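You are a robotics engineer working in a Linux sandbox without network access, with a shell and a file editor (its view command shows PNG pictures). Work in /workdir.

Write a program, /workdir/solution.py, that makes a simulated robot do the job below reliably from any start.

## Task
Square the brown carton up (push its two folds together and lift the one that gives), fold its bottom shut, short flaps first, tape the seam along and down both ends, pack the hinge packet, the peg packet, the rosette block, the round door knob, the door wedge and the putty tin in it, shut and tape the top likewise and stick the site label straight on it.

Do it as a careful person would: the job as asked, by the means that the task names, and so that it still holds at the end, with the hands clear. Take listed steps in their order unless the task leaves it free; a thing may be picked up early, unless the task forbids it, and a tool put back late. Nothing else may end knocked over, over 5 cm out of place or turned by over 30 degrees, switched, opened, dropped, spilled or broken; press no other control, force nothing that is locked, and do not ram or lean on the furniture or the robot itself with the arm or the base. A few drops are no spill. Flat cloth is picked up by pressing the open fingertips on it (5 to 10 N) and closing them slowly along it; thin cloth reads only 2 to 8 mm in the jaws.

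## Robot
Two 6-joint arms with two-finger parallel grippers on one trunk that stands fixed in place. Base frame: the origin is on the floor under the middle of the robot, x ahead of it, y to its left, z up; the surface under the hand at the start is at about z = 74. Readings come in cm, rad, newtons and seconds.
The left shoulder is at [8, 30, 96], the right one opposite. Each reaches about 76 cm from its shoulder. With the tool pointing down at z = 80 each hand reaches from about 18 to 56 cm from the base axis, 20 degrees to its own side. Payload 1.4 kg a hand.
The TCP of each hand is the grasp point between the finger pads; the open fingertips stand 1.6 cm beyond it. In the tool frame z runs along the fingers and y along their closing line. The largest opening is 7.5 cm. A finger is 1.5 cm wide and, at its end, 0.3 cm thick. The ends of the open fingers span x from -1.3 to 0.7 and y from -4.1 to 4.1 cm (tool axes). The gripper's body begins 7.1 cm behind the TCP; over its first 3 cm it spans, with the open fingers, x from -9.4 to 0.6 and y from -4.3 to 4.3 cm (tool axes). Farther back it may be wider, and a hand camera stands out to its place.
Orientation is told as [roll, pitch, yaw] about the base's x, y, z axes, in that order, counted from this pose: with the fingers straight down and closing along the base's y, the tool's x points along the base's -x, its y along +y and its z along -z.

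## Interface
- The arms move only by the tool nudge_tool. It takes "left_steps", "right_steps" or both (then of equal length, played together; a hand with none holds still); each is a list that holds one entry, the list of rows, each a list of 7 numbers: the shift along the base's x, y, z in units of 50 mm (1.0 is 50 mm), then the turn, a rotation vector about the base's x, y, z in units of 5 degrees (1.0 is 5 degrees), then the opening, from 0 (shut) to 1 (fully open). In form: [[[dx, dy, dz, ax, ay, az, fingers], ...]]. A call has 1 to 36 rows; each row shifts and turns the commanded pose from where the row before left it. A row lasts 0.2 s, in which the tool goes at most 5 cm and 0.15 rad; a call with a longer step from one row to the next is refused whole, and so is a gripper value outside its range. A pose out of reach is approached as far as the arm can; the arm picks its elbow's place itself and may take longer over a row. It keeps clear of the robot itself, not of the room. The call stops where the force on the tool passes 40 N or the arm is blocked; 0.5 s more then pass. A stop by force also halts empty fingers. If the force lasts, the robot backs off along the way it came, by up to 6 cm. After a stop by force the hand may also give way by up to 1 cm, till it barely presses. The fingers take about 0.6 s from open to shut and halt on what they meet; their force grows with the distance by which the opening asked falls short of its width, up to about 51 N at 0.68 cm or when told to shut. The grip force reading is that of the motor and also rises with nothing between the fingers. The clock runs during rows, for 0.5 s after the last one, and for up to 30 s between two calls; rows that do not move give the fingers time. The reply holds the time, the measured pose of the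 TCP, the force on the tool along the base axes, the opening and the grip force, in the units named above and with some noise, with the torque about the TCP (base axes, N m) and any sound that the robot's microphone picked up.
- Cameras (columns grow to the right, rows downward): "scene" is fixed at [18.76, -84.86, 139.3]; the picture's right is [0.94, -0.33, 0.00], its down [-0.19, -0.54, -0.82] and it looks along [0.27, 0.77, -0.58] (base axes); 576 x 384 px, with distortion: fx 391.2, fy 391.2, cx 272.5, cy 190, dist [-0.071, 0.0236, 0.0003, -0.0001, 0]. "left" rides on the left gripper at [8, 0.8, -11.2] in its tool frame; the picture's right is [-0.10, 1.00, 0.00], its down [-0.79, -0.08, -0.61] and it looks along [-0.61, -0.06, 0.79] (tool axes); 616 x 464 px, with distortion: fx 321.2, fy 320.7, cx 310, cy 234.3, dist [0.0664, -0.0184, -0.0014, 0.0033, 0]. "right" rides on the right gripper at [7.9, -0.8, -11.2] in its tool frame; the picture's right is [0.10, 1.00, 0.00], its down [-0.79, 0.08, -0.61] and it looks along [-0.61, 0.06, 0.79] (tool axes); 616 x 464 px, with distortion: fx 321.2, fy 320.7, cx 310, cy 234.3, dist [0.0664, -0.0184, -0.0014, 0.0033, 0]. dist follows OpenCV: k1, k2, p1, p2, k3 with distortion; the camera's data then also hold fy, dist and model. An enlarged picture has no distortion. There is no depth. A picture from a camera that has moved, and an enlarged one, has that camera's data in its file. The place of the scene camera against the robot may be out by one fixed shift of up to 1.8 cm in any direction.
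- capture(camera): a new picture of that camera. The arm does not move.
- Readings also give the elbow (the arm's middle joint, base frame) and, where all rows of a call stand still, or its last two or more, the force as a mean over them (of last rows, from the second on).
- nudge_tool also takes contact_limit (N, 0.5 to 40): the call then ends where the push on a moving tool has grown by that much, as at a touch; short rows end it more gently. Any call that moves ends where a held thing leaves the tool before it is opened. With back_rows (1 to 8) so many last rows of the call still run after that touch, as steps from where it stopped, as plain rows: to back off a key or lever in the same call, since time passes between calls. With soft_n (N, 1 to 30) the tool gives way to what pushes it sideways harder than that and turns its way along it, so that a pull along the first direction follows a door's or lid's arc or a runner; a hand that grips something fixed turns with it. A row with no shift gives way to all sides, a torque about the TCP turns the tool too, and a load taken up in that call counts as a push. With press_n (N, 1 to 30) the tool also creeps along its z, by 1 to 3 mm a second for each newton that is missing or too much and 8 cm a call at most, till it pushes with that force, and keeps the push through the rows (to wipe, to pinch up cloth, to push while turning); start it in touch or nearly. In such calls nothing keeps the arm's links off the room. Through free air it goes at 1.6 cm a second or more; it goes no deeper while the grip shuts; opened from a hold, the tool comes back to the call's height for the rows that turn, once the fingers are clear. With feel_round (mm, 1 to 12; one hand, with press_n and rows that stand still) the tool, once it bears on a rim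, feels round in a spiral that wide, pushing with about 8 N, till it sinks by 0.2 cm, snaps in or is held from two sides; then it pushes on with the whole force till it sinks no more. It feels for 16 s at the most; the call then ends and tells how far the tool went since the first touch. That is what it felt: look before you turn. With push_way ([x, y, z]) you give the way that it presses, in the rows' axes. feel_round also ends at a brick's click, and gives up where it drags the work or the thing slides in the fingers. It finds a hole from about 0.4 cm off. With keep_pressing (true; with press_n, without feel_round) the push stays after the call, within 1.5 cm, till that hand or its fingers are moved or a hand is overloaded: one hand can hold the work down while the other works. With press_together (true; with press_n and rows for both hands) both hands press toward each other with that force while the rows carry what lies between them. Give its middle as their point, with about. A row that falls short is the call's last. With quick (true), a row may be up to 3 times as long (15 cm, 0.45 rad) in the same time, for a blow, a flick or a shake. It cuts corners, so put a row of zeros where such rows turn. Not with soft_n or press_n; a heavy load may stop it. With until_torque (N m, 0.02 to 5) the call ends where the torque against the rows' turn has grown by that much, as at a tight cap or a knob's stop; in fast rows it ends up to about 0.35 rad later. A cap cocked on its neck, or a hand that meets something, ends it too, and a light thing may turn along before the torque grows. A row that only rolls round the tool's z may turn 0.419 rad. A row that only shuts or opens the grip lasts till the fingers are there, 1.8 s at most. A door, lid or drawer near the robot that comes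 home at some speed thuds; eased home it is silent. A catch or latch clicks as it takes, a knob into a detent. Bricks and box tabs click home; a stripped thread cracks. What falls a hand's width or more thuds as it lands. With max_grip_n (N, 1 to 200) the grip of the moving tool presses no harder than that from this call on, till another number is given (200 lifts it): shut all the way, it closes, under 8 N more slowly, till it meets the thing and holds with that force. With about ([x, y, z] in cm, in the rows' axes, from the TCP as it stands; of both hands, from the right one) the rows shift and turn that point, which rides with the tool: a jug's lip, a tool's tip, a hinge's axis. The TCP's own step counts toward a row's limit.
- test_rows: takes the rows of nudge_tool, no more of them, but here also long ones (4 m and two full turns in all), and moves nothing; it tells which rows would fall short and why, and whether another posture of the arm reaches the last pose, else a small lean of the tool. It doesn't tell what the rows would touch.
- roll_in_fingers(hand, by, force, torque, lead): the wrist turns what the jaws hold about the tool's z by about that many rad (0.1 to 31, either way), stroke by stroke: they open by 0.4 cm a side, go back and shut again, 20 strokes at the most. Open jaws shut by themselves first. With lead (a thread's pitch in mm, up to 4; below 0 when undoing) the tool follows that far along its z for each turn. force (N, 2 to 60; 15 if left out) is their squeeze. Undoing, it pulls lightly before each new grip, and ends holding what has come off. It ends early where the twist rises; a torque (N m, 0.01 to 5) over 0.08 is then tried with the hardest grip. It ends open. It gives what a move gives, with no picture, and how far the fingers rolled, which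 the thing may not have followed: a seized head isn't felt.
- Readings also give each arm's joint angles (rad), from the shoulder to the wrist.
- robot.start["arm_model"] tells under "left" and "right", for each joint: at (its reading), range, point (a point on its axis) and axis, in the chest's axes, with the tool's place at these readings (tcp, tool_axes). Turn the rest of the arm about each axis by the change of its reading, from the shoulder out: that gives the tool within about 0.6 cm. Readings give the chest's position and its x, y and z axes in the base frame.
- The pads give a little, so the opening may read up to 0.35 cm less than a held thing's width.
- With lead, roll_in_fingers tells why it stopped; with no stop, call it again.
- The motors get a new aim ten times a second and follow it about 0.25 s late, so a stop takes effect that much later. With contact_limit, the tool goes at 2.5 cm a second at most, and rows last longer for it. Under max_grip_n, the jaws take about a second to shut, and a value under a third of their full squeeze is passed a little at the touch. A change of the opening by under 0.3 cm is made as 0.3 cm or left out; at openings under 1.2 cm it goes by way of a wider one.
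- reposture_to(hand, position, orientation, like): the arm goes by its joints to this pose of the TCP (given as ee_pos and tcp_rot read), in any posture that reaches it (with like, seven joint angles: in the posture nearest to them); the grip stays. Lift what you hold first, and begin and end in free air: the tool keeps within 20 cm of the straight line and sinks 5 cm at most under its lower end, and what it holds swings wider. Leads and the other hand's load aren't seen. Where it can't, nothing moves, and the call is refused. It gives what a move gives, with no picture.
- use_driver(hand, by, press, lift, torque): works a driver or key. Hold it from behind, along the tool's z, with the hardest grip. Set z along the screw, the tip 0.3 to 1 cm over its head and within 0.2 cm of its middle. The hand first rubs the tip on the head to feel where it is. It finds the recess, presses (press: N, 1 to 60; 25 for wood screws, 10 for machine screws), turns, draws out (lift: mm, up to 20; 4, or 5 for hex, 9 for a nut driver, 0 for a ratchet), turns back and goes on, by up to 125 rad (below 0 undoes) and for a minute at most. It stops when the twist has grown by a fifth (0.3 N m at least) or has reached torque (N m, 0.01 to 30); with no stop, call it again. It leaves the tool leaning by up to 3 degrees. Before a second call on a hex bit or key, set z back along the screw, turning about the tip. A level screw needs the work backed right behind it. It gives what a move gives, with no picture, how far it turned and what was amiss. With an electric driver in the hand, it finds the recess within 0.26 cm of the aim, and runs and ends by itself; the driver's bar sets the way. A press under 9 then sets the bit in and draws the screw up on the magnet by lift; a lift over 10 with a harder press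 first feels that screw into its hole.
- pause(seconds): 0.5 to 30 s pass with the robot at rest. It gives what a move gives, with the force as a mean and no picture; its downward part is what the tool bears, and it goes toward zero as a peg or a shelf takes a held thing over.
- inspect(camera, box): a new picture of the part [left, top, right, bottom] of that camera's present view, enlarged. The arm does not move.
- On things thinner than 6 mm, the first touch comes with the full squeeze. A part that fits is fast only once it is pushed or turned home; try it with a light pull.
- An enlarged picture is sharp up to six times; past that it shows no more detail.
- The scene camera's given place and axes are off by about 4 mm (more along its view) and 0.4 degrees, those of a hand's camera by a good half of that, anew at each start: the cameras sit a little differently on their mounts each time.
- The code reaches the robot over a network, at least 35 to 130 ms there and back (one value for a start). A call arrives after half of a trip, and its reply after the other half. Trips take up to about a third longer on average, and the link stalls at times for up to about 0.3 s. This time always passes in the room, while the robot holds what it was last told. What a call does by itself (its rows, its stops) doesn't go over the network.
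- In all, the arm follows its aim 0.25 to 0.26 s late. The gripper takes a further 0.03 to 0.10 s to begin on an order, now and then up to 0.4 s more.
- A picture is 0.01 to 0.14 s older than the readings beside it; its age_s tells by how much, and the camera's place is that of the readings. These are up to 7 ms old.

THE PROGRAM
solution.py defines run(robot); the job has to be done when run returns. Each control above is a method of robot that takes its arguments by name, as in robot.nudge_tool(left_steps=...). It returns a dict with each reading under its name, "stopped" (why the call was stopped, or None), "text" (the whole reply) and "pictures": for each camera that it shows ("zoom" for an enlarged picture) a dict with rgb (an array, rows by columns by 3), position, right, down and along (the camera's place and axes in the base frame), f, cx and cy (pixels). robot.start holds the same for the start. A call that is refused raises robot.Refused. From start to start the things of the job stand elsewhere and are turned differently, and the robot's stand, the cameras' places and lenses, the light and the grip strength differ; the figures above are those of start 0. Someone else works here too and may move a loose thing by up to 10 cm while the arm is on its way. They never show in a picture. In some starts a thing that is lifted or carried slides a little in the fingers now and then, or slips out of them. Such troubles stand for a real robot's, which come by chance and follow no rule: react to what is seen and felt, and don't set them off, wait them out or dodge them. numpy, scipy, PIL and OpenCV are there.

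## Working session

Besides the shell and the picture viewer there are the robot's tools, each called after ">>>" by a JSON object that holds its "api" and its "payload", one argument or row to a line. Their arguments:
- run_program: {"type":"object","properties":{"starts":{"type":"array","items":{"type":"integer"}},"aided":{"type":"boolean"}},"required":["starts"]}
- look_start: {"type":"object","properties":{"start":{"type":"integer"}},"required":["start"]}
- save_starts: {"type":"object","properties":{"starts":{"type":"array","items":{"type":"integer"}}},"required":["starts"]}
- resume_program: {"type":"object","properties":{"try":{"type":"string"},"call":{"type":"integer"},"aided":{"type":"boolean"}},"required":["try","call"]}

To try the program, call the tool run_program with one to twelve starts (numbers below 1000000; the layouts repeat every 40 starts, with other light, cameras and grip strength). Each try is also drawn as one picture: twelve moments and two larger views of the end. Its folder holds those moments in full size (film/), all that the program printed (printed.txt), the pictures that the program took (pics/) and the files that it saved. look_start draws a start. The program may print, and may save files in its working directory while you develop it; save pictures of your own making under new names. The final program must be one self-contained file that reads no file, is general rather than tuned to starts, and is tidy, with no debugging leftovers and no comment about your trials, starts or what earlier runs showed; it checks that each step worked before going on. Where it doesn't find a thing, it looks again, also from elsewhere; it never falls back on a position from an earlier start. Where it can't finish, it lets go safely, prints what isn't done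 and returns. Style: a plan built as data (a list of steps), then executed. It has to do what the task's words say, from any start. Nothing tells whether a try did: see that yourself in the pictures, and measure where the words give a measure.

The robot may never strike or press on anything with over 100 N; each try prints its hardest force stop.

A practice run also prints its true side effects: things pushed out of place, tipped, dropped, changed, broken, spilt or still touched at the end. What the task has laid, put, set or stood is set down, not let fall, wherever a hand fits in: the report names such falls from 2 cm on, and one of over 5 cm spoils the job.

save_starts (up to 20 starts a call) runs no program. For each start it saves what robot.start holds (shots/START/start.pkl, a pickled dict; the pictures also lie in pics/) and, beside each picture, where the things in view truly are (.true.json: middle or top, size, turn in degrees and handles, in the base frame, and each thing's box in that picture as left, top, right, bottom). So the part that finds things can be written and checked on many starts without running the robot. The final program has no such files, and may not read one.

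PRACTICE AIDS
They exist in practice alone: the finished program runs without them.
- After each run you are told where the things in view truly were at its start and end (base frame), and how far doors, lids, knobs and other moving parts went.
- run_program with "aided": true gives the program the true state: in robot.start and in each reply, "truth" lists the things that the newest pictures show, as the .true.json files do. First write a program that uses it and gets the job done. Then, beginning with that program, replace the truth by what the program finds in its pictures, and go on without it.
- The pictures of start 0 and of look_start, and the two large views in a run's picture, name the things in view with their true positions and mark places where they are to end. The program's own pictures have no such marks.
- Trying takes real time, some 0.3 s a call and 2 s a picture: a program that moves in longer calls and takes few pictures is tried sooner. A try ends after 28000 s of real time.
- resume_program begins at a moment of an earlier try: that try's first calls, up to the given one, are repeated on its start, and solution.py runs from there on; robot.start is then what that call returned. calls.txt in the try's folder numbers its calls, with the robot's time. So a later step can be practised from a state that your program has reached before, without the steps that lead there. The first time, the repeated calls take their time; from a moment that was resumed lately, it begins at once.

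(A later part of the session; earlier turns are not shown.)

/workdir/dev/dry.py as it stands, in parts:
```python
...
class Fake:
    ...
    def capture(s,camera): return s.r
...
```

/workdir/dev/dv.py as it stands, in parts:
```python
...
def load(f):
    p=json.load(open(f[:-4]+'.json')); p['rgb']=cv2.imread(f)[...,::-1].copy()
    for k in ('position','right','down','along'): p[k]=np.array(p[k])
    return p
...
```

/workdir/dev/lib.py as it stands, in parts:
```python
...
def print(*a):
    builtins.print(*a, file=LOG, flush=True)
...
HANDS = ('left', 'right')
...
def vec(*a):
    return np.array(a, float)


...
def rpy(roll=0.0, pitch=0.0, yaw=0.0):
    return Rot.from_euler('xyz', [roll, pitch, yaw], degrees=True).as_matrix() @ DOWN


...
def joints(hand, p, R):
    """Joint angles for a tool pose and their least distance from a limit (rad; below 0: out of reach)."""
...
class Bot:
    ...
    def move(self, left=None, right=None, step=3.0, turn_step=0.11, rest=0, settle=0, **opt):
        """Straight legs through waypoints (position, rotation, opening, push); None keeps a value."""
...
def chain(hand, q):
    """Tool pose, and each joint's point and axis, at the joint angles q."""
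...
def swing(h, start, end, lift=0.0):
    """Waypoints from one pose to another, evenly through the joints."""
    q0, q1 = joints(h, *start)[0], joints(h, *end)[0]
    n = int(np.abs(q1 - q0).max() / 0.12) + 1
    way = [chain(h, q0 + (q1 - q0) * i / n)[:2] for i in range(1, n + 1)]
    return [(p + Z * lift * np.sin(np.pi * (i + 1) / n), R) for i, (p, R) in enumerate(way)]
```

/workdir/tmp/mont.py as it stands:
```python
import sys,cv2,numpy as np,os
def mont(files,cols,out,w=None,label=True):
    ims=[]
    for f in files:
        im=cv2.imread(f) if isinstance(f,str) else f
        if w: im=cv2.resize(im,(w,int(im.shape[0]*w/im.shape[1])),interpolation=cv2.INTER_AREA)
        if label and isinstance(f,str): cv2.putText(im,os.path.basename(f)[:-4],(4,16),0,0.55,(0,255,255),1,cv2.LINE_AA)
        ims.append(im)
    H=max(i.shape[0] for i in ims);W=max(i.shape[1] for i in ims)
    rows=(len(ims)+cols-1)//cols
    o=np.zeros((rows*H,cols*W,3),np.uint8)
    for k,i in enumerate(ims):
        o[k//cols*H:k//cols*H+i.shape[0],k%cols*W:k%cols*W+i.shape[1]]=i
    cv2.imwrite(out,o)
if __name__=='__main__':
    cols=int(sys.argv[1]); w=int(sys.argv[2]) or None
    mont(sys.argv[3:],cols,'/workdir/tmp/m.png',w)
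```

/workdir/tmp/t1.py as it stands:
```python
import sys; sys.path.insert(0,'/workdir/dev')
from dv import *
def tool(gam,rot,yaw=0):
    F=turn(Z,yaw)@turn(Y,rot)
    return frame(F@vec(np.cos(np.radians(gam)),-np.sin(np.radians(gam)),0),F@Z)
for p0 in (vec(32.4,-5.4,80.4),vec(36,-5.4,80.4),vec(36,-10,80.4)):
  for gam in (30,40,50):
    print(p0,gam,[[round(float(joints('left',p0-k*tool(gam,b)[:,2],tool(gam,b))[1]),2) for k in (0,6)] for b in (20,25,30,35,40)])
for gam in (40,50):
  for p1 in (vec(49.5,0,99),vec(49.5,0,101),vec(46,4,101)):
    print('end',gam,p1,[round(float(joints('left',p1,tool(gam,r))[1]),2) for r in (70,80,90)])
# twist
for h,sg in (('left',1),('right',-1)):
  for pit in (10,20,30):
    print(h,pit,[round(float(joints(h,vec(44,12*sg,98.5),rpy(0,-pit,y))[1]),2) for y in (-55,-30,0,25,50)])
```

```bash
cd /workdir && cat dev/s1.py dev/s2.py
```

```text
def square(b):
    c,e,n,yaw=flat_frame(b)
    RL=rpy(-25,0,yaw); RR=rpy(-5,-20,yaw)
    low=lambda: tipof(b,'right')
    pl=c-12.7*e; pr=c+30.0*e-n*0.5
    b.move(left=[(tip(pl+6*Z,RL),RL,0)],right=[(tip(pr+12*Z,RR),RR,0),(tip(pr+6*Z,RR),)])
    b.move(left=[(tip(pl+1.5*Z,RL),)],right=[(tip(pr+1.5*Z,RR),)],step=1.5)
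    b.move(left=[(tip(pl-.3*Z,RL),)],right=[(tip(pr-.1*Z,RR),)],step=.4,rest=1)
    zr=low()[2]-TABLE
    pr=pr+Z*(zr+.3)
    b.move(right=[(tip(pr,RR),),(tip(pr-2.5*e,RR),),(None,None,None,-4*e)],step=0.5)
    pr=pr+e*((low()-pr)@e)
    b.move(right=[(tip(pr,RR),None,None,-9*e),(tip(pr+1.8*Z,RR),)],step=0.5)
    b.move(right=[(None,None,None,-e*28)],left=[(None,None,None,e*22)])
    th=180-b.truth['brown carton back wall']['now']; print('th',round(th,1))
    assert th>4 or DRY
    B=pr-17*e
    def arc(a,R=RR,s=2.5):
        return against(B+17*(e*np.cos(np.radians(a))+Z*np.sin(np.radians(a)))+.7*Z-.5*e,-e,R,s)
    b.move(right=[(arc(12,s=.7),None,None,-14*e),(arc(25,s=1.2),None,None,-7*e),(arc(40,s=2),None,None,-4*e),(arc(60),None,None,-2.5*e),(arc(75),),(arc(88),)],left=[(None,None,None,12*e),(None,None,None,6*e),(None,None,None,3*e)],step=1.5); carton_state(b,'88')
    b.move(right=[(arc(a),None,None,0*e) for a in (70,50,35,22)]+[(arc(22)+2*e,)],step=2); carton_state(b,'22')
    RF=rpy(30,-18,yaw)
    def fork(a,up=0.0,w=5.0):
        E=B+17*(e*np.cos(np.radians(a))+Z*np.sin(np.radians(a)))+(.7+up)*Z-.5*e
        return E-Z*w/2-e*w/2/np.tan(np.radians(max(a,60)))+RF[:,1]*w/2-RF[:,2]*1.6
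    b.move(right=[(arc(22)+2*e+5*Z,),(fork(22,4)+3.2*e,RF,5/7.5),(fork(22,0)+3.2*e,)],step=2)
    b.move(right=[(fork(a,0),None,None,-2.5*e-Z*(a>50)*2) for a in (22,40,60,75,90)],step=1.5); carton_state(b,'90')
    B=B+8*e
    b.move(left=[(tip(pl+1.2*Z,RL),None,None,2*e),(tip(pl+8*e+1.2*Z,RL),)],right=[(None,),(fork(90),)],step=1.5); carton_state(b,'shift')
    b.move(right=[(fork(97),None,None,-1.5*e-6*Z)],step=1); b.show('press',['right']); carton_state(b,'press')
    b.move(left=[(tip(pl+2*Z+4*e,RL),None,None,0*e),(tip(pl+10*Z-3*e,RL),),(vec(33,30,100),rpy())]); carton_state(b,'lfree')
    assert DRY or b.truth['brown carton back wall']['now']<100
    b.move(right=[(fork(a),None,None,-1*e-6*Z) for a in (110,122,135,139)],step=1.5,rest=1); b.show('135',['right']); carton_state(b,'135')
    b.move(right=[(fork(a,.3),None,None,0*e) for a in (125,110,95,80)],step=1.0); carton_state(b,'80')
    b.move(right=[(fork(72,1),),(fork(72,6)+3*e,),(vec(30,-30,100),rpy(),0)],step=2)
    true_box(b,say='rel')


def stand_up(b,to,gam=50,bend=20):
    m,a,s=true_box(b) if not DRY else (vec(44,-5,82.6),Y,Z)
    yaw=np.degrees(np.arctan2(a[1],a[0]))-90
    def tool(rot,yaw):
        F=turn(Z,yaw)@turn(Y,rot)
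        return frame(F@vec(np.cos(np.radians(gam)),-np.sin(np.radians(gam)),0),F@Z)
    n=np.cross(a,Z)
    p0=m+s*8.6+4*a-10.9*n; R=tool(bend,yaw)
    b.move(left=[(p0-R[:,2]*7+Z*3,R,0.7),(p0-R[:,2]*5,),(p0,)],step=2.5); b.show('at',['left'])
    b.move(left=[(p0+Z*2.5,None,.45),(p0+Z*4,None,.2),(p0+Z*5.5+n,None,0)],rest=2,step=1); b.show('grip',['left']); true_box(b,say='grip')
    p1=to+vec(8.6,4,0)
    def at(rot,lift=0):
        f=(rot-bend)/(90-bend); r=np.radians(rot)
        p=p0+n+(p1-p0-n)*f; p[2]=TABLE+24.5*np.sin(r)+15.5*np.cos(r)+lift
        return p,tool(rot,yaw*(1-f))
    b.move(left=[at(30),at(45),at(60),at(75),at(86,1)],step=2); b.show('86',['left']); true_box(b,say='86')
    b.move(left=[at(90,-.5)],step=1); true_box(b,say='down')
    p,R=b.aim['left']
    b.move(left=[(p,R,.8)],rest=3); true_box(b,say='open')
    b.move(left=[(p+vec(-.7,2,5),turn(Y,-20)@R),(p+vec(-10,16,7),turn(Y,-25)@R)],step=1.5); true_box(b,say='rel')


def twist(b,to,yaw):
    m,a,s=true_box(b,say='before')
    sg={'left':1,'right':-1}
    ya=np.degrees(np.arctan2(a[1],a[0]))-90; ys=np.degrees(np.arctan2(s[1],s[0]))
    def at(h,ya,ys,up=0,m=m):
        return m*vec(1,1,0)+turn(Z,ya)@Y*12*sg[h]+Z*(98.3+up),rpy(0,-33,ys)
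    def both(f,**o): b.move(**{h:f(h) for h in HANDS},**o)
    both(lambda h:[(at(h,ya,ys,6.5)[0]+Y*sg[h]*8,at(h,ya,ys)[1],1),at(h,ya,ys,6),at(h,ya,ys)],step=2.5); b.show('at'); true_box(b,say='at')
    both(lambda h:[(None,None,0)],rest=2); b.show('grip'); true_box(b,say='grip')
    both(lambda h:[at(h,-15,30,0,to)]); b.show('135'); true_box(b,say='135')
    both(lambda h:[at(h,yaw,yaw,0,to)]); b.show('90'); true_box(b,say='90')
    b.memo['box']=(to+87.6*Z,turn(Z,yaw)@Y,turn(Z,yaw)@X)
    both(lambda h:[(None,None,.6)],rest=2); true_box(b,say='open')
    both(lambda h:[at(h,yaw,yaw,6,to)]); true_box(b,say='up')


def end_on(out,beta):
    z=-Z*np.cos(np.radians(beta))-out*np.sin(np.radians(beta))
    return frame(z,np.cross(out,Z))


def short_flaps(b):
    m,a,s=true_box(b,say='start')
    assert abs(a@s)<.17 or DRY
    def at(h,psi,r=6.0):
        out=a if h=='left' else -a
        R=end_on(out,np.interp(psi,[0,90,130],[50,45,35]))
        p=m+out*12.2+Z*4.9+r*(Z*np.cos(np.radians(psi))-out*np.sin(np.radians(psi)))
        return tip(p,R),R
    def both(f,**o): b.move(**{h:f(h) for h in HANDS},**o)
    sg={'left':1,'right':-1}
    both(lambda h:[(at(h,0)[0]+a*sg[h]*5+4*Z,at(h,0)[1],1),(at(h,0)[0]+a*sg[h]*2,)]); b.show('pre'); true_box(b,say='pre')
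    def force(h,psi):
        return -(a*sg[h]*np.cos(np.radians(psi))+Z*np.sin(np.radians(psi)))*5.5*min(1,psi/45)
    both(lambda h:[(*at(h,psi),None,force(h,psi)) for psi in range(10,151,20)],step=1.5,rest=1); true_box(b,say='over')
    both(lambda h:[(*at(h,p),None,0*Z) for p in (120,100,80,60,30)]+[(at(h,0)[0]+a*sg[h]*8,)],step=1.5); true_box(b,say='rel')
def gun_pose(b):
    if DRY: return b.memo.get('gun',(vec(45.9,-35.3,76.9),turn(Z,5)))
    old=b.truth.pop('blue tape gun',None)
    for c in ('right','scene'):
        if 'blue tape gun' not in b.truth: b.look(c)
    if 'blue tape gun' not in b.truth: print('gun unseen')
    g=b.truth.setdefault('blue tape gun',old or dict(centre=[45.9,-35.3,76.9],yaw=5.0,tilt=0)); print('gun',g['centre'],g['yaw'],g['tilt'])
    return vec(*g['centre']),turn(Z,g['yaw'])


def take_gun(b,gR,gp=vec(-7,-1.7,.1)):
    o,G=gun_pose(b)
    p,R=o+G@gp,G@gR
    b.move(right=[(p-R[:,2]*4+5*Z,R,0.7),(p-R[:,2]*3.5,)],step=2.5)
    b.move(right=[(p,)],step=1,settle=1)
    b.move(right=[(None,None,0)],rest=4); b.show('gun',['right'])
    o,G=gun_pose(b); p,R=b.pose('right'); gp,gR=G.T@(p-o),G.T@R; print(gp)
    b.load['right']=(5.0,gR.T@(vec(1,0,0)-gp)); b.point['right']=gR.T@(ROLLER-gp)
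    b.memo.update(gp=gp,gR=gR)


def regrasp(b):
    take_gun(b,rpy(0,-35,0))
    gp,gR=b.memo['gp'],b.memo['gR']
    p,R=b.aim['right']; G=turn(Z,-88); q=vec(28.5,-33,p[2])
    b.move(right=[(p+Z*11,),(q+Z*11,G@gR),(q+Z*2.5,)])
    b.move(right=[(q-Z*.3,)],step=.6,rest=1)
    b.load['right']=(0,Z*0)
    b.move(right=[(None,None,.8)],rest=3)
    b.memo['gun']=(q-G@gp,G)
    b.move(right=[(q+Z*8,),(q+Z*9,rpy(0,0,30)),(q+Z*9,G@rpy(0,0,180))],turn_step=.14)
    take_gun(b,rpy(0,0,180))
    p,R=b.aim['right']
    b.move(right=[(p+Z*14,)])


def gun_at(b,roller,T,phi):
    G=gun_frame(T,phi)
    return roller+G@(b.memo['gp']-ROLLER),G@b.memo['gR']
```

```bash
cd /workdir && cat dev/s3.py dev/t1.py dev/e13.py dev/e12.py dev/mk.sh
```

```text
def long_flaps(b):
    m,a,s=true_box(b,say='start')
    s=np.cross(a,Z); top=m+5.2*Z
    sg={'left':1,'right':-1}; BETA={'left':72,'right':60}
    def at(h,psi,rot,op,y,f=0,beta=None,r=6.0,grip=None,along=0,box=None):
        top_,a_=box or (top,a)
        side=-np.cross(a_,Z)*sg[h]; c,sn=np.cos(np.radians(psi)),np.sin(np.radians(psi)); nrm=side*c+Z*sn
        Q=turn(np.cross(side,Z),rot); R=Q@end_on(a_*sg[h],beta or BETA[h])
        p=top_+side*8.6+r*(Z*c-side*sn)+nrm*.18+a_*sg[h]*y-Q@side*op/2
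        return tip(p,R),R,op/7.5 if grip is None else grip,-nrm*f-a_*sg[h]*along
    def both(f,**o): b.move(**{h:f(h) for h in HANDS},**o)
    for h in HANDS: b.point[h]=vec(0,0,.5)
    Y0=8.5
    both(lambda h:[(top+a*sg[h]*14+Z*12.2,end_on(a*sg[h],55),.8),at(h,0,0,0,10,r=11,grip=.8,beta=60),at(h,0,0,0,Y0,grip=.8)]); b.show('pre'); true_box(b,say='pre')
    both(lambda h:[(None,None,0)],rest=3); b.show('pinch'); true_box(b,say='pinch')
    assert DRY or min(b.r[h+'_opening'] for h in HANDS)>.1
    t0,y0=top,np.degrees(np.arctan2(a[1],a[0]))-90
    goal=vec(38.5,-4,top[2])
    def box(f): return t0+(goal-t0)*f,turn(Z,y0+(12-y0)*f)@Y
    both(lambda h:[at(h,v,v,0,Y0,4*(v>0),along=-3*np.cos(np.radians(v))*(v>0),box=box(f)) for v,f in ((0,.4),(12,.4),(24,.5),(36,.7),(48,.9),(58,1),(64,1))],step=1.5); b.show('64'); true_box(b,say='A')
    top,a=box(1); m=top-5.2*Z; s=np.cross(a,Z); b.memo['box']=(m,a,s)
    b.move(left=[at('left',v,v,0,Y0,f) for v,f in ((52,2),(40,1),(30,0))],right=[at('right',62,62,0,Y0,2)],step=1.5); b.show('back'); true_box(b,say='back')
    b.move(left=[(None,None,.45),at('left',28,28,0,10,r=10.5,grip=.45)],step=2.5); b.show('out'); true_box(b,say='out')
    L=lambda psi,rot,op,f,r=6.3: at('left',psi,rot,op,8.5,f,40,r)
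    b.move(left=[L(12,-5,7.5,0,r=9.8),L(14,-10,7.5,0,r=6.5)]); b.show('hook'); true_box(b,say='hook')
    b.move(left=[L(28,-10,7.5,1),L(40,-10,7.5,3),L(52,-8,7.5,5),L(62,0,6.3,6),(*L(64,0,6.2,0)[:3],-12*Z)],right=[(None,)]*4+[(None,None,None,0*Z)],step=1.5); b.show('62'); true_box(b,say='62')
    b.move(right=[(None,None,.18),at('right',62,62,0,13,r=7,grip=.18),at('right',50,35,0,14,beta=50,r=9,grip=.18)],step=2); b.show('rout'); m2,a2,s2=true_box(b,say='rout')
    b.move(left=[(*L(v,0,2*(8.6-6.3*np.sin(np.radians(v))),0)[:3],-f*Z) for v,f in ((72,14),(81,15),(90,19))],step=1); b.show('hold'); m2,a2,s2=true_box(b,say='hold')
    b.move(right=swing('right',b.aim['right'],(vec(30,-33,98),rpy()),3))
    assert DRY or a2@a>.97 and np.linalg.norm(m2-m)<2.5
def true_roller(b):
    p,R=b.pose('right'); G=R@b.memo['gR'].T
    if DRY or 'blue tape gun' not in b.seen: return p+R@b.point['right'],G
    g=b.seen['blue tape gun']; c=vec(*g['centre']); d=vec(*g['handles'][0])-c
    e=G@vec(-9.3,-1.74,0); G=Rot.from_rotvec(np.cross(unit(e),unit(d))).as_matrix()@G
    return c+G@ROLLER,G


def taping(b):
    top,a=b.memo['seam']; s=np.cross(a,Z)
    def st(tag,pt=None):
        if pt is not None: spot(b,'scene',pt,50)
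        m2,a2,_=true_box(b)
        p,R=b.pose('right'); ro=p+R@b.point['right']; d=ro-top; t,G=true_roller(b); e=t-top
        print(tag,'read',vec(d@a,d@s,d[2]).round(1),'true',vec(e@a,e@s,e[2]).round(1),'phi %.0f'%np.degrees(np.arctan2(G[:,0]@a,-G[2,0])),'P',b.felt('right').round(1),'m',(m2+5.4*Z-top).round(1),(a2-a).round(2),[round(t['now']) for n,t in b.truth.items() if n.endswith(('k bottom flap','front bottom flap'))])
        return t,G
    def at(y,z,phi,f=0*Z):
        G=b.memo['C']@gun_frame(a,phi)
        return top+a*y+Z*z+b.memo['off']+G@(b.memo['gp']-ROLLER),G@b.memo['gR'],None,f
    return top,a,st,at


def tape_a(b):
    m,a,s=true_box(b,say='box')
    b.memo.update(seam=(m+5.4*Z,a),off=np.zeros(3),C=np.eye(3)); rr=1.2
    top,a,st,at=taping(b)
    b.move(right=[at(-16,-5,8)],step=1.5,settle=1); t,G=st('near')
    b.memo['C']=gun_frame(a,8)@G.T; b.move(right=[at(-16,-5,8)],step=1.5,settle=1); t,G=st('near')
    b.memo['off']=top-16*a-5*Z-t; print(b.memo['off']); b.move(right=[at(-15,-5,8)],step=1.5,settle=1); st('near')
    b.move(right=[at(-13.4,-5,8),at(-13.4,-5,8,5.5*a)],step=.5,rest=2); st('touch')
    b.move(right=[at(-13.4,-.5,8,5.5*a),at(-13.4,1,8,2*a),at(-12.2,1.6,5,1*a),at(-11.5,1.3,0,-2*Z),at(-11,rr,0,-8*Z),at(-3,rr,0,-8*Z+a)],step=.8); st('top')
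    p,R=b.aim['left']
    b.move(left=[(p,None,None,0*Z),(p+3*Z,)],step=1); st('free',top)
    b.move(left=[(p+5*Z+10*a,)]+swing('left',(p+5*Z+10*a,R),(vec(14,62,98),rpy(0,0,60)),3))


def tape_b(b):
    top,a,st,at=taping(b); rr=1.2
    b.move(right=[at(4,rr,-5,-7*Z+a),at(12,rr,-15,-6*Z+a)],step=1); st('end')
    b.memo['C']=turn(Z,11)@b.memo['C']
    b.move(right=[at(13,rr+.5,-15),at(16,2,-30),at(16,1,-48)],step=1.5,settle=1); t,G=st('air')
    b.memo['off']=b.memo['off']+top+16*a+Z-t; print(b.memo['off'])
    b.move(right=[at(15,-2,-50)],step=1); st('low',top+5*a)
    for y in (14,13,12):
        b.move(right=[at(y,-2,-50)],step=.5); st('in')
    for y,z in ((11.5,-4),(11,-6)):
        b.move(right=[at(y,z,-50)],step=.5); st('down')
    for phi in (-45,-35,-25):
        b.move(right=[at(11+max(0,phi+39)*.045,-6,phi)],step=.6); st('cut')
    b.move(right=[at(16,-6,-25),at(16,3,-25)],step=1); st('off',top+5*a)
    b.move(right=[at(10,8,-10),at(-15,8,0)])
    b.move(left=swing('left',b.aim['left'],watch(top+12*a-3*Z,-a-.5*Z+.3*X,26))); spot(b,'left',top+12*a-3*Z,130); spot(b,'scene',top,60)
def nop(b): pass
def ready(b):
    m,a,s=true_box(b,say='box')
    end=gun_at(b,m-a*20+Z*0,a,5)
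    way=swing('right',b.aim['right'],end,5)
    b.move(right=way,settle=1); b.show('ready'); b.look('scene'); b.look('left'); b.look('right'); print(b.truth.get('blue tape gun'))
def run(robot):
    play(robot,[(square,),(stand_up,vec(42,0,0)),(twist,vec(38.5,0,0),3),(short_flaps,),(nop,),(nop,),(nop,),(long_flaps,),(regrasp,),(ready,),(tape_a,),(tape_b,)],2)
def overbend(b,top,hold=0):
    m,a,s=true_box(b)
    sg={'left':1,'right':-1}
    def at(h,psi,r=6.3):
        out=a*sg[h]
        R=end_on(out,np.interp(psi,[0,90,130,160],[50,45,35,12]))
        p=m+out*12.1+Z*4.9+r*(Z*np.cos(np.radians(psi))-out*np.sin(np.radians(psi)))
        return tip(p,R),R
    def both(f,**o): b.move(**{h:f(h) for h in HANDS},**o)
    def force(h,psi):
        return -(a*sg[h]*np.cos(np.radians(psi))+Z*np.sin(np.radians(psi)))*5.5
    both(lambda h:[(*at(h,45),1),at(h,70),at(h,90)]+[(*at(h,psi),None,force(h,psi)) for psi in np.linspace(100,top,5)],step=1.5,rest=1); b.show(str(top)); true_box(b,say='over')
    if hold:
        b.wait(hold); b.show('held'); true_box(b,say='held')
    both(lambda h:[(*at(h,p),None,0*Z) for p in (110,90,70,45)],step=1.5); true_box(b,say='rel')
def long_try(b):
    m,a,s=true_box(b,say='start')
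    s=np.cross(a,Z)
    sg={'left':1,'right':-1}
    def at(h,psi,r=6.5):
        out=a*sg[h]; side=s*sg[h]; c,sn=np.cos(np.radians(psi)),np.sin(np.radians(psi))
        R=end_on(out,55)
        if h=='right': R=turn(Z,-15)@R
        nrm=side*c+Z*sn
        p=m+side*8.6+Z*5.2+r*(Z*c-side*sn)+nrm*np.interp(psi,[0,30],[1.2 if h=='left' else .6,.3])+out*np.interp(psi,[0,30,55,85],[-2,-.5,1,4])
        return tip(p,R),R,0,-nrm*11*np.clip(psi/25,0,1)
    def both(f,**o): b.move(**{h:f(h) for h in HANDS},**o)
    both(lambda h:[(at(h,0)[0]+a*sg[h]*12+4*Z-s*sg[h]*8,),(at(h,0)[0]+a*sg[h]*18+s*sg[h]*1+2*Z,at(h,0)[1],0),(at(h,0)[0]+a*sg[h]*15+s*sg[h]*2.5,),(at(h,0)[0]+s*sg[h]*2,)]); b.show('pre'); true_box(b,say='pre')
    for psi in (12,24,36,48,60,75,90):
        both(lambda h:[at(h,psi-6),at(h,psi)],step=1.5); b.show(str(psi)); m2,a2,s2=true_box(b,say=str(psi))
        assert DRY or a2@a>.95
def run(robot):
    play(robot,[(square,),(stand_up,vec(42,0,0)),(twist,vec(38.5,0,0),3),(short_flaps,),(overbend,105,30),(overbend,120,30),(overbend,140),(long_try,)],2)
#!/bin/bash
cd /workdir; cat dev/lib.py "$@" > solution.py; python3 -m py_compile solution.py && python3 dev/dry.py
```

```bash
cd /workdir && python3 -c "
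import json
for c in ('left','right'):
    T=json.load(open(f'shots/0/pics/000_{c}.true.json'))
    print(type(T))
    for t in (T if isinstance(T,list) else T.get('things',T)): print(t)
print(open('shots/0/pics/000_left.json').read())
"; cat dev/dv.py dev/dry.py dev/geo.py; cat runs/055_start0/calls.txt | tail -5; ls runs/055_start0
```

```text
<class 'dict'>
{'name': 'brown carton', 'centre': [43.5, 4.0, 74.2], 'size': [24.0, 10.1, 0.4], 'yaw': -90.0, 'tilt': 0, 'foot_top_z': [74.0, 74.3], 'box': [12, 140, 209, 217]}
{'name': 'hinge packet', 'centre': [35.1, 28.1, 75.4], 'size': [8.0, 4.8, 2.8], 'yaw': -179.0, 'tilt': 0, 'foot_top_z': [74.0, 76.8], 'box': [261, 47, 327, 151]}
{'name': 'brown carton inside', 'top': [39.0, 4.0, 82.8], 'size': [22.8, 15.8], 'yaw': -90.0}
{'name': 'peg packet', 'centre': [32.9, 41.0, 75.7], 'size': [7.5, 4.5, 3.4], 'yaw': -21.0, 'tilt': 0, 'foot_top_z': [74.0, 77.4], 'box': [396, -6, 505, 117]}
{'name': 'rosette block', 'centre': [62.6, 12.4, 75.2], 'size': [5.6, 5.6, 2.4], 'yaw': -23.0, 'tilt': 0, 'foot_top_z': [74.0, 76.4]}
{'name': 'round door knob', 'centre': [46.6, 30.4, 75.9], 'size': [4.8, 4.8, 3.9], 'yaw': 103.0, 'tilt': 0, 'foot_top_z': [74.0, 77.9], 'box': [306, 184, 350, 233]}
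{'name': 'door wedge', 'centre': [59.4, 23.2, 75.5], 'size': [8.4, 3.6, 3.0], 'yaw': -88.0, 'tilt': 0, 'foot_top_z': [74.0, 77.0], 'box': [249, 273, 312, 308]}
{'name': 'putty tin', 'centre': [63.4, 35.5, 75.7], 'size': [5.4, 5.4, 3.4], 'yaw': -34.0, 'tilt': 0, 'foot_top_z': [74.0, 77.4], 'box': [351, 287, 392, 331]}
{'name': 'site label', 'centre': [42.0, -50.0, 81.5], 'size': [7.6, 11.4, 0.0], 'yaw': -90.0, 'tilt': 0, 'foot_top_z': [81.4, 81.6]}
{'name': 'brown carton back bottom flap', 'centre': [34.1, -13.0, 75.2], 'handles': [[30.6, -16.9, 75.2]], 'moves': 'turns', 'axis': [0.0, -1.0, 0.0], 'pivot': [38.4, -13.0, 75.2], 'now': 0.0, 'shut_open': [90.0, 0.0], 'box': [-7, 127, 12, 161]}
{'name': 'brown carton front bottom flap', 'centre': [34.1, 4.0, 74.2], 'handles': [[30.6, 7.9, 74.2]], 'moves': 'turns', 'axis': [0.0, 1.0, 0.0], 'pivot': [38.4, 4.0, 74.2], 'now': 0.0, 'shut_open': [90.0, 0.0], 'box': [-9, 42, 182, 159]}
{'name': 'brown carton left bottom flap', 'centre': [34.5, 7.5, 74.9], 'handles': [[31.0, 4.8, 75.0]], 'moves': 'turns', 'axis': [0.0, -1.0, 0.03], 'pivot': [38.8, 7.5, 74.9], 'now': 0.0, 'shut_open': [90.0, 0.0], 'box': [-9, 48, 182, 164]}
{'name': 'brown carton right bottom flap', 'centre': [34.5, -16.5, 74.5], 'handles': [[31.0, -13.8, 74.4]], 'moves': 'turns', 'axis': [0.0, 1.0, -0.03], 'pivot': [38.8, -16.5, 74.5], 'now': -0.0, 'shut_open': [90.0, 0.0]}
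{'name': 'brown carton back wall', 'centre': [43.5, -13.0, 75.2], 'moves': 'turns', 'axis': [-1.0, 0.0, 0.0], 'pivot': [43.5, -25.0, 75.0], 'now': 178.0, 'shut_open': [90.0, 0.0], 'box': [-7, 157, 69, 245]}
{'name': 'brown carton left wall', 'centre': [43.5, 7.5, 74.9], 'moves': 'turns', 'axis': [-1.0, 0.0, 0.0], 'pivot': [43.5, -1.0, 75.0], 'now': 2.0, 'shut_open': [90.0, 0.0], 'box': [17, 145, 208, 238]}
{'name': 'brown carton right wall', 'centre': [43.5, -16.5, 74.5], 'moves': 'turns', 'axis': [-1.0, 0.0, 0.0], 'pivot': [43.5, -8.0, 74.3], 'now': 2.0, 'shut_open': [90.0, 0.0]}
<class 'dict'>
{'name': 'brown carton', 'centre': [43.5, 4.0, 74.2], 'size': [24.0, 10.1, 0.4], 'yaw': -90.0, 'tilt': 0, 'foot_top_z': [74.0, 74.3]}
{'name': 'hinge packet', 'centre': [35.1, 28.1, 75.4], 'size': [8.0, 4.8, 2.8], 'yaw': -179.0, 'tilt': 0, 'foot_top_z': [74.0, 76.8], 'box': [527, 154, 620, 227]}
{'name': 'brown carton inside', 'top': [39.0, 4.0, 82.8], 'size': [22.8, 15.8], 'yaw': -90.0}
{'name': 'peg packet', 'centre': [32.9, 41.0, 75.7], 'size': [7.5, 4.5, 3.4], 'yaw': -21.0, 'tilt': 0, 'foot_top_z': [74.0, 77.4]}
{'name': 'rosette block', 'centre': [62.6, 12.4, 75.2], 'size': [5.6, 5.6, 2.4], 'yaw': -23.0, 'tilt': 0, 'foot_top_z': [74.0, 76.4], 'box': [362, 307, 394, 345]}
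{'name': 'round door knob', 'centre': [46.6, 30.4, 75.9], 'size': [4.8, 4.8, 3.9], 'yaw': 103.0, 'tilt': 0, 'foot_top_z': [74.0, 77.9], 'box': [517, 247, 567, 287]}
{'name': 'door wedge', 'centre': [59.4, 23.2, 75.5], 'size': [8.4, 3.6, 3.0], 'yaw': -88.0, 'tilt': 0, 'foot_top_z': [74.0, 77.0]}
{'name': 'putty tin', 'centre': [63.4, 35.5, 75.7], 'size': [5.4, 5.4, 3.4], 'yaw': -34.0, 'tilt': 0, 'foot_top_z': [74.0, 77.4], 'box': [529, 346, 545, 362]}
{'name': 'site label', 'centre': [42.0, -50.0, 81.5], 'size': [7.6, 11.4, 0.0], 'yaw': -90.0, 'tilt': 0, 'foot_top_z': [81.4, 81.6]}
{'name': 'brown carton back bottom flap', 'centre': [34.1, -13.0, 75.2], 'handles': [[30.6, -16.9, 75.2]], 'moves': 'turns', 'axis': [0.0, -1.0, 0.0], 'pivot': [38.4, -13.0, 75.2], 'now': 0.0, 'shut_open': [90.0, 0.0], 'box': [113, 102, 334, 195]}
{'name': 'brown carton front bottom flap', 'centre': [34.1, 4.0, 74.2], 'handles': [[30.6, 7.9, 74.2]], 'moves': 'turns', 'axis': [0.0, 1.0, 0.0], 'pivot': [38.4, 4.0, 74.2], 'now': 0.0, 'shut_open': [90.0, 0.0], 'box': [276, 115, 481, 193]}
{'name': 'brown carton left bottom flap', 'centre': [34.5, 7.5, 74.9], 'handles': [[31.0, 4.8, 75.0]], 'moves': 'turns', 'axis': [0.0, -1.0, 0.03], 'pivot': [38.8, 7.5, 74.9], 'now': 0.0, 'shut_open': [90.0, 0.0], 'box': [328, 128, 481, 207]}
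{'name': 'brown carton right bottom flap', 'centre': [34.5, -16.5, 74.5], 'handles': [[31.0, -13.8, 74.4]], 'moves': 'turns', 'axis': [0.0, 1.0, -0.03], 'pivot': [38.8, -16.5, 74.5], 'now': -0.0, 'shut_open': [90.0, 0.0]}
{'name': 'brown carton back wall', 'centre': [43.5, -13.0, 75.2], 'moves': 'turns', 'axis': [-1.0, 0.0, 0.0], 'pivot': [43.5, -25.0, 75.0], 'now': 178.0, 'shut_open': [90.0, 0.0], 'box': [128, 176, 327, 258]}
{'name': 'brown carton left wall', 'centre': [43.5, 7.5, 74.9], 'moves': 'turns', 'axis': [-1.0, 0.0, 0.0], 'pivot': [43.5, -1.0, 75.0], 'now': 2.0, 'shut_open': [90.0, 0.0], 'box': [318, 196, 457, 260]}
{'name': 'brown carton right wall', 'centre': [43.5, -16.5, 74.5], 'moves': 'turns', 'axis': [-1.0, 0.0, 0.0], 'pivot': [43.5, -8.0, 74.3], 'now': 2.0, 'shut_open': [90.0, 0.0]}
{"position": [27.37, 30.23, 106.98], "right": [0.1005, 0.9949, 0.0077], "down": [0.7837, -0.084, 0.6156], "along": [0.613, -0.0558, -0.7881], "f": 321.2, "cx": 310.0, "cy": 234.3, "fy": 320.7, "dist": [0.0664, -0.0184, -0.0014, 0.0033, 0], "model": "radial", "age_s": 0.02}
import sys,json,glob,os,pickle
sys.path.insert(0,'/workdir/dev'); sys.path.insert(0,'/workdir/tmp')
from lib import *
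from builtins import print
from mont import mont
def load(f):
    p=json.load(open(f[:-4]+'.json')); p['rgb']=cv2.imread(f)[...,::-1].copy()
    for k in ('position','right','down','along'): p[k]=np.array(p[k])
    return p
def grid(im,res,u0,v0,step=1,lab=2):
    im=np.ascontiguousarray(im[...,::-1])
    o=im.copy()
    for k in range(-200,200,step):
        x=int(round((k-u0)/res)); y=int(round((v0-k)/res))
        if 0<=x<im.shape[1]:
            cv2.line(o,(x,0),(x,im.shape[0]),(0,255,0),1)
            if k%lab==0: cv2.putText(im,str(k),(x+1,10),0,0.35,(0,255,255),1); cv2.putText(o,str(k),(x+1,10),0,0.35,(0,255,255),1)
        if 0<=y<im.shape[0]:
            cv2.line(o,(0,y),(im.shape[1],y),(0,255,0),1)
            if k%lab==0: cv2.putText(im,str(k),(1,y-1),0,0.35,(0,255,255),1); cv2.putText(o,str(k),(1,y-1),0,0.35,(0,255,255),1)
    return cv2.addWeighted(im,0.75,o,0.25,0)
"""dry.py [start]: runs solution.py on a robot that follows its commands exactly (no physics)."""
import sys,os,pickle,json,runpy,numpy as np,traceback
from scipy.spatial.transform import Rotation as Rot
os.makedirs('/workdir/tmp/dry',exist_ok=True); os.chdir('/workdir/tmp/dry')
k=int(sys.argv[1]) if len(sys.argv)>1 else 0
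class Fake:
    Refused=Exception
    def __init__(s):
        s.start=pickle.load(open(f'/workdir/shots/{k}/start.pkl','rb')); s.r=dict(s.start); s.t=0
        T={}
        for c in('scene','left','right'):
            for t in json.load(open(f'/workdir/shots/{k}/pics/000_{c}.true.json'))['things']: T[t['name']]=t
        T.setdefault('blue tape gun',{'name':'blue tape gun','centre':[45.9,-35.3,76.9],'yaw':5.0,'tilt':0})
        s.start['truth']=s.r['truth']=list(T.values()); s.r['text']=''; s.r['stopped']=None; s.start['text']=''
    def nudge_tool(s,**o):
        s.r=dict(s.r)
        for h in('left','right'):
            for row in o.get(h+'_steps',[[]])[0]:
                s.r[h+'_ee_pos']=list(np.array(s.r[h+'_ee_pos'])+5*np.array(row[:3]))
                s.r[h+'_tcp_rot']=list((Rot.from_rotvec(np.radians(5*np.array(row[3:6])))*Rot.from_euler('xyz',s.r[h+'_tcp_rot'])).as_euler('xyz'))
                s.r[h+'_opening']=7.5*row[6]
        s.t+=.5+.2*max(len(o.get(h+'_steps',[[]])[0]) for h in('left','right')); s.r['t']=s.t
        return s.r
    def capture(s,camera): return s.r
    def inspect(s,camera,box): return dict(s.r,pictures={'zoom':s.r['pictures'][camera]})
    def pause(s,seconds): return s.r
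from scipy.spatial import cKDTree
import functools
def box(x,y,h,n=1.0):
    g=np.meshgrid(*[np.linspace(a,b,int((b-a)/n)+2) for a,b in (x,y,h)]); return np.column_stack([g[0].ravel(),g[1].ravel(),-g[2].ravel()])
T16=np.linspace(0,2*np.pi,12,endpoint=False)
@functools.cache
def shape(o):
    f=[]
    for hh in np.arange(-1.6,5.6,.8):
        back=np.interp(hh,[-1.6,0,2.5,3.8,4.6],[-0.6,-2,-4.5,-6.5,-9.4]); th=.3+.305*(hh+1.6)
        for s in (1,-1): f.append(box((back,.7),sorted((s*3.75*o,s*(3.75*o+th))),(hh,hh+.01)))
    return {'finger':np.vstack(f),'body':box((-9.4,.6),(-4.3,4.3),(5.5,8.5)),'cam':box((6.8,9.2),(-1.2,1.2),(10,12.4)),
            'cyl':np.array([(-4.4+2.9*np.cos(a),2.9*np.sin(a),-z) for a in T16 for z in np.arange(8,20)])}
def cloud(h,p,R,o):
    parts={k:p+v@R.T for k,v in shape(round(o,1)).items()}
    q=g['joints'](h,p,R)[0]; _,_,P,A=g['chain'](h,q); ax=A[4]*(1 if h=='left' else -1); u=A[3]; w=np.cross(ax,u)
    parts['j5']=np.array([P[4]+ax*z+2.9*(u*np.cos(a)+w*np.sin(a)) for a in T16 for z in np.arange(-3,10.1,1)])
    return np.vstack(list(parts.values())),sum(([k]*len(v) for k,v in parts.items()),[])
def GAP(P):
    if np.linalg.norm(P['left'][0]-P['right'][0])>32: return (9,)
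    (a,na),(c,nc)=cloud('left',*P['left']),cloud('right',*P['right'])
    d,i=cKDTree(a).query(c,distance_upper_bound=9); j=d.argmin()
    return (round(float(d[j]),1),na[i[j]],nc[j],P['left'][0].round(0).tolist(),P['right'][0].round(0).tolist()) if d[j]<9 else (9,)
f=Fake(); g=runpy.run_path('/workdir/solution.py',init_globals={'DRY':True,'GAP':GAP})
try: g['run'](f); print('dry ok, t=%.0f'%f.t)
except Exception: print(''.join(traceback.format_exc().splitlines(True)[-7:]))
import sys; sys.path.insert(0,'/workdir/dev')
from dv import *
def end_on(out,beta):
    z=-Z*np.cos(np.radians(beta))-out*np.sin(np.radians(beta))
    return frame(z,np.cross(out,Z))
HAND=np.array([(0,0,1,.8),(-.6,0,-.5,1.5),(-1.5,0,-2.5,2.3),(-4.5,0,-4.5,2.3),(-1.5,2,-6.5,2.5),(-1.5,-2,-6.5,2.5),(-7,2,-6.5,2.5),(-7,-2,-6.5,2.5),(-4.4,0,-10,3),(-4.4,0,-13.5,3),(-4.4,0,-17,3.2),(8,0,-11.2,1.7),(4,0,-11,.8),(1,0,-11,.8)])
def balls(h,p,R):
    q,mg=joints(h,p,R); _,_,P,A=chain(h,q); sg=1 if h=='left' else -1
    seg=lambda a,b,r,n:[(*(a+(b-a)*t),r) for t in np.linspace(0,1,n)]
    B=[(*(p+R@v[:3]),v[3]) for v in HAND]+seg(P[4],P[4]+A[4]*sg*7.3,3.1,3)+seg(P[3],P[3]+A[4]*sg*7,3.3,2)+seg(P[2],P[3],4.3,6)+seg(P[1],P[2],4.6,6)+[(*P[2],5.5),(*P[0],6)]
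    return np.array(B),mg
def gap(A,B): return (np.linalg.norm(A[:,None,:3]-B[None,:,:3],axis=2)-A[:,None,3]-B[None,:,3]).min()
GUN=np.array([(u,-1.7,0,1.9) for u in (-14,-11,-8,-5)]+[(3.4+2.8*np.cos(t),.8+2.8*np.sin(t),0,3.3) for t in np.arange(6)*1.047]+[(10,-3,0,3),(14.15,-5,1.5,1.4),(14.15,-5,-1.5,1.4)])
def gunballs(top,a,y,z,phi,gp,gR):
    G=gun_frame(a,phi); o=top+a*y+Z*z-G@ROLLER
    B,mg=balls('right',o+G@gp+Z,G@gR)
    return np.vstack([B,np.column_stack([o+GUN[:,:3]@G.T,GUN[:,3]])]),mg
171 299.7 s nudge_tool
172 299.8 s capture
173 299.9 s inspect
174 300.0 s capture
175 300.1 s inspect
calls.txt
film
film.png
log.txt
pics
printed.txt
rec.txt
solution.py
state.pkl
```

```bash
cd /workdir && cat > dev/c1.py <<'E'
import pickle
def hand_pts(p,R):
    return p+np.array([(0,0,1.6),(0,4,1.6),(0,-4,1.6),(-9.4,4.3,-5),(-9.4,-4.3,-5),(9,0,-10),(-7.4,0,-19),(-1.4,0,-19)])@R.T
def sample(rng,h,n):
    out=[]
    while len(out)<n:
        q=vec(rng.uniform(-.5,.35),rng.uniform(-.2,1.0),rng.uniform(.7,2.0),rng.uniform(-.3,1.4),rng.uniform(.7,2.4),rng.uniform(-1.7,1.7))
        p,R=chain(h,q)[:2]
        eye=p+R@vec(8,0,-11.2); a=R@vec(-.34,0,.94)
        if a[2]>-.55 or hand_pts(p,R)[:,2].min()<89 or p[2]>104 or hand_pts(p,R)[:,0].min()<21: continue
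        t=eye+a*(74-eye[2])/a[2]
        if not(32<t[0]<66 and abs(t[1])<45) or (hand_pts(p,R)[:,1]*(1 if h=='left' else -1)).min()<7 or joints(h,p,R)[1]<.1: continue
        out.append(q)
    q=out.pop(); way=[q]
    while out:
        i=np.argmin([np.abs(o-way[-1]).max() for o in out]); way.append(out.pop(i))
    return [chain(h,q)[:2] for q in way]
def run(robot):
    b=Bot(robot); rng=np.random.default_rng(1); N=16
    P={h:sample(rng,h,N) for h in HANDS}; data=[]
    b.move(right=swing('right',b.aim['right'],(vec(30,-25,100),rpy()),1))
    for k in range(N):
        b.move(**{h:swing(h,b.aim[h],P[h][k],3) for h in HANDS},step=4.5,turn_step=.14,rest=1)
        for c in ('left','right')+(('scene',) if k%8==0 else ()):
            r=robot.capture(camera=c)
            data.append(dict(cam=c,pic=r['pictures'][c],truth=r.get('truth'),r={k:v for k,v in r.items() if k not in('pictures','truth')},way={h:b.way[h].copy() for h in HANDS}))
    pickle.dump(data,open('cal.pkl','wb'))
E
dev/mk.sh dev/c1.py
```

```text
dry ok, t=48
```

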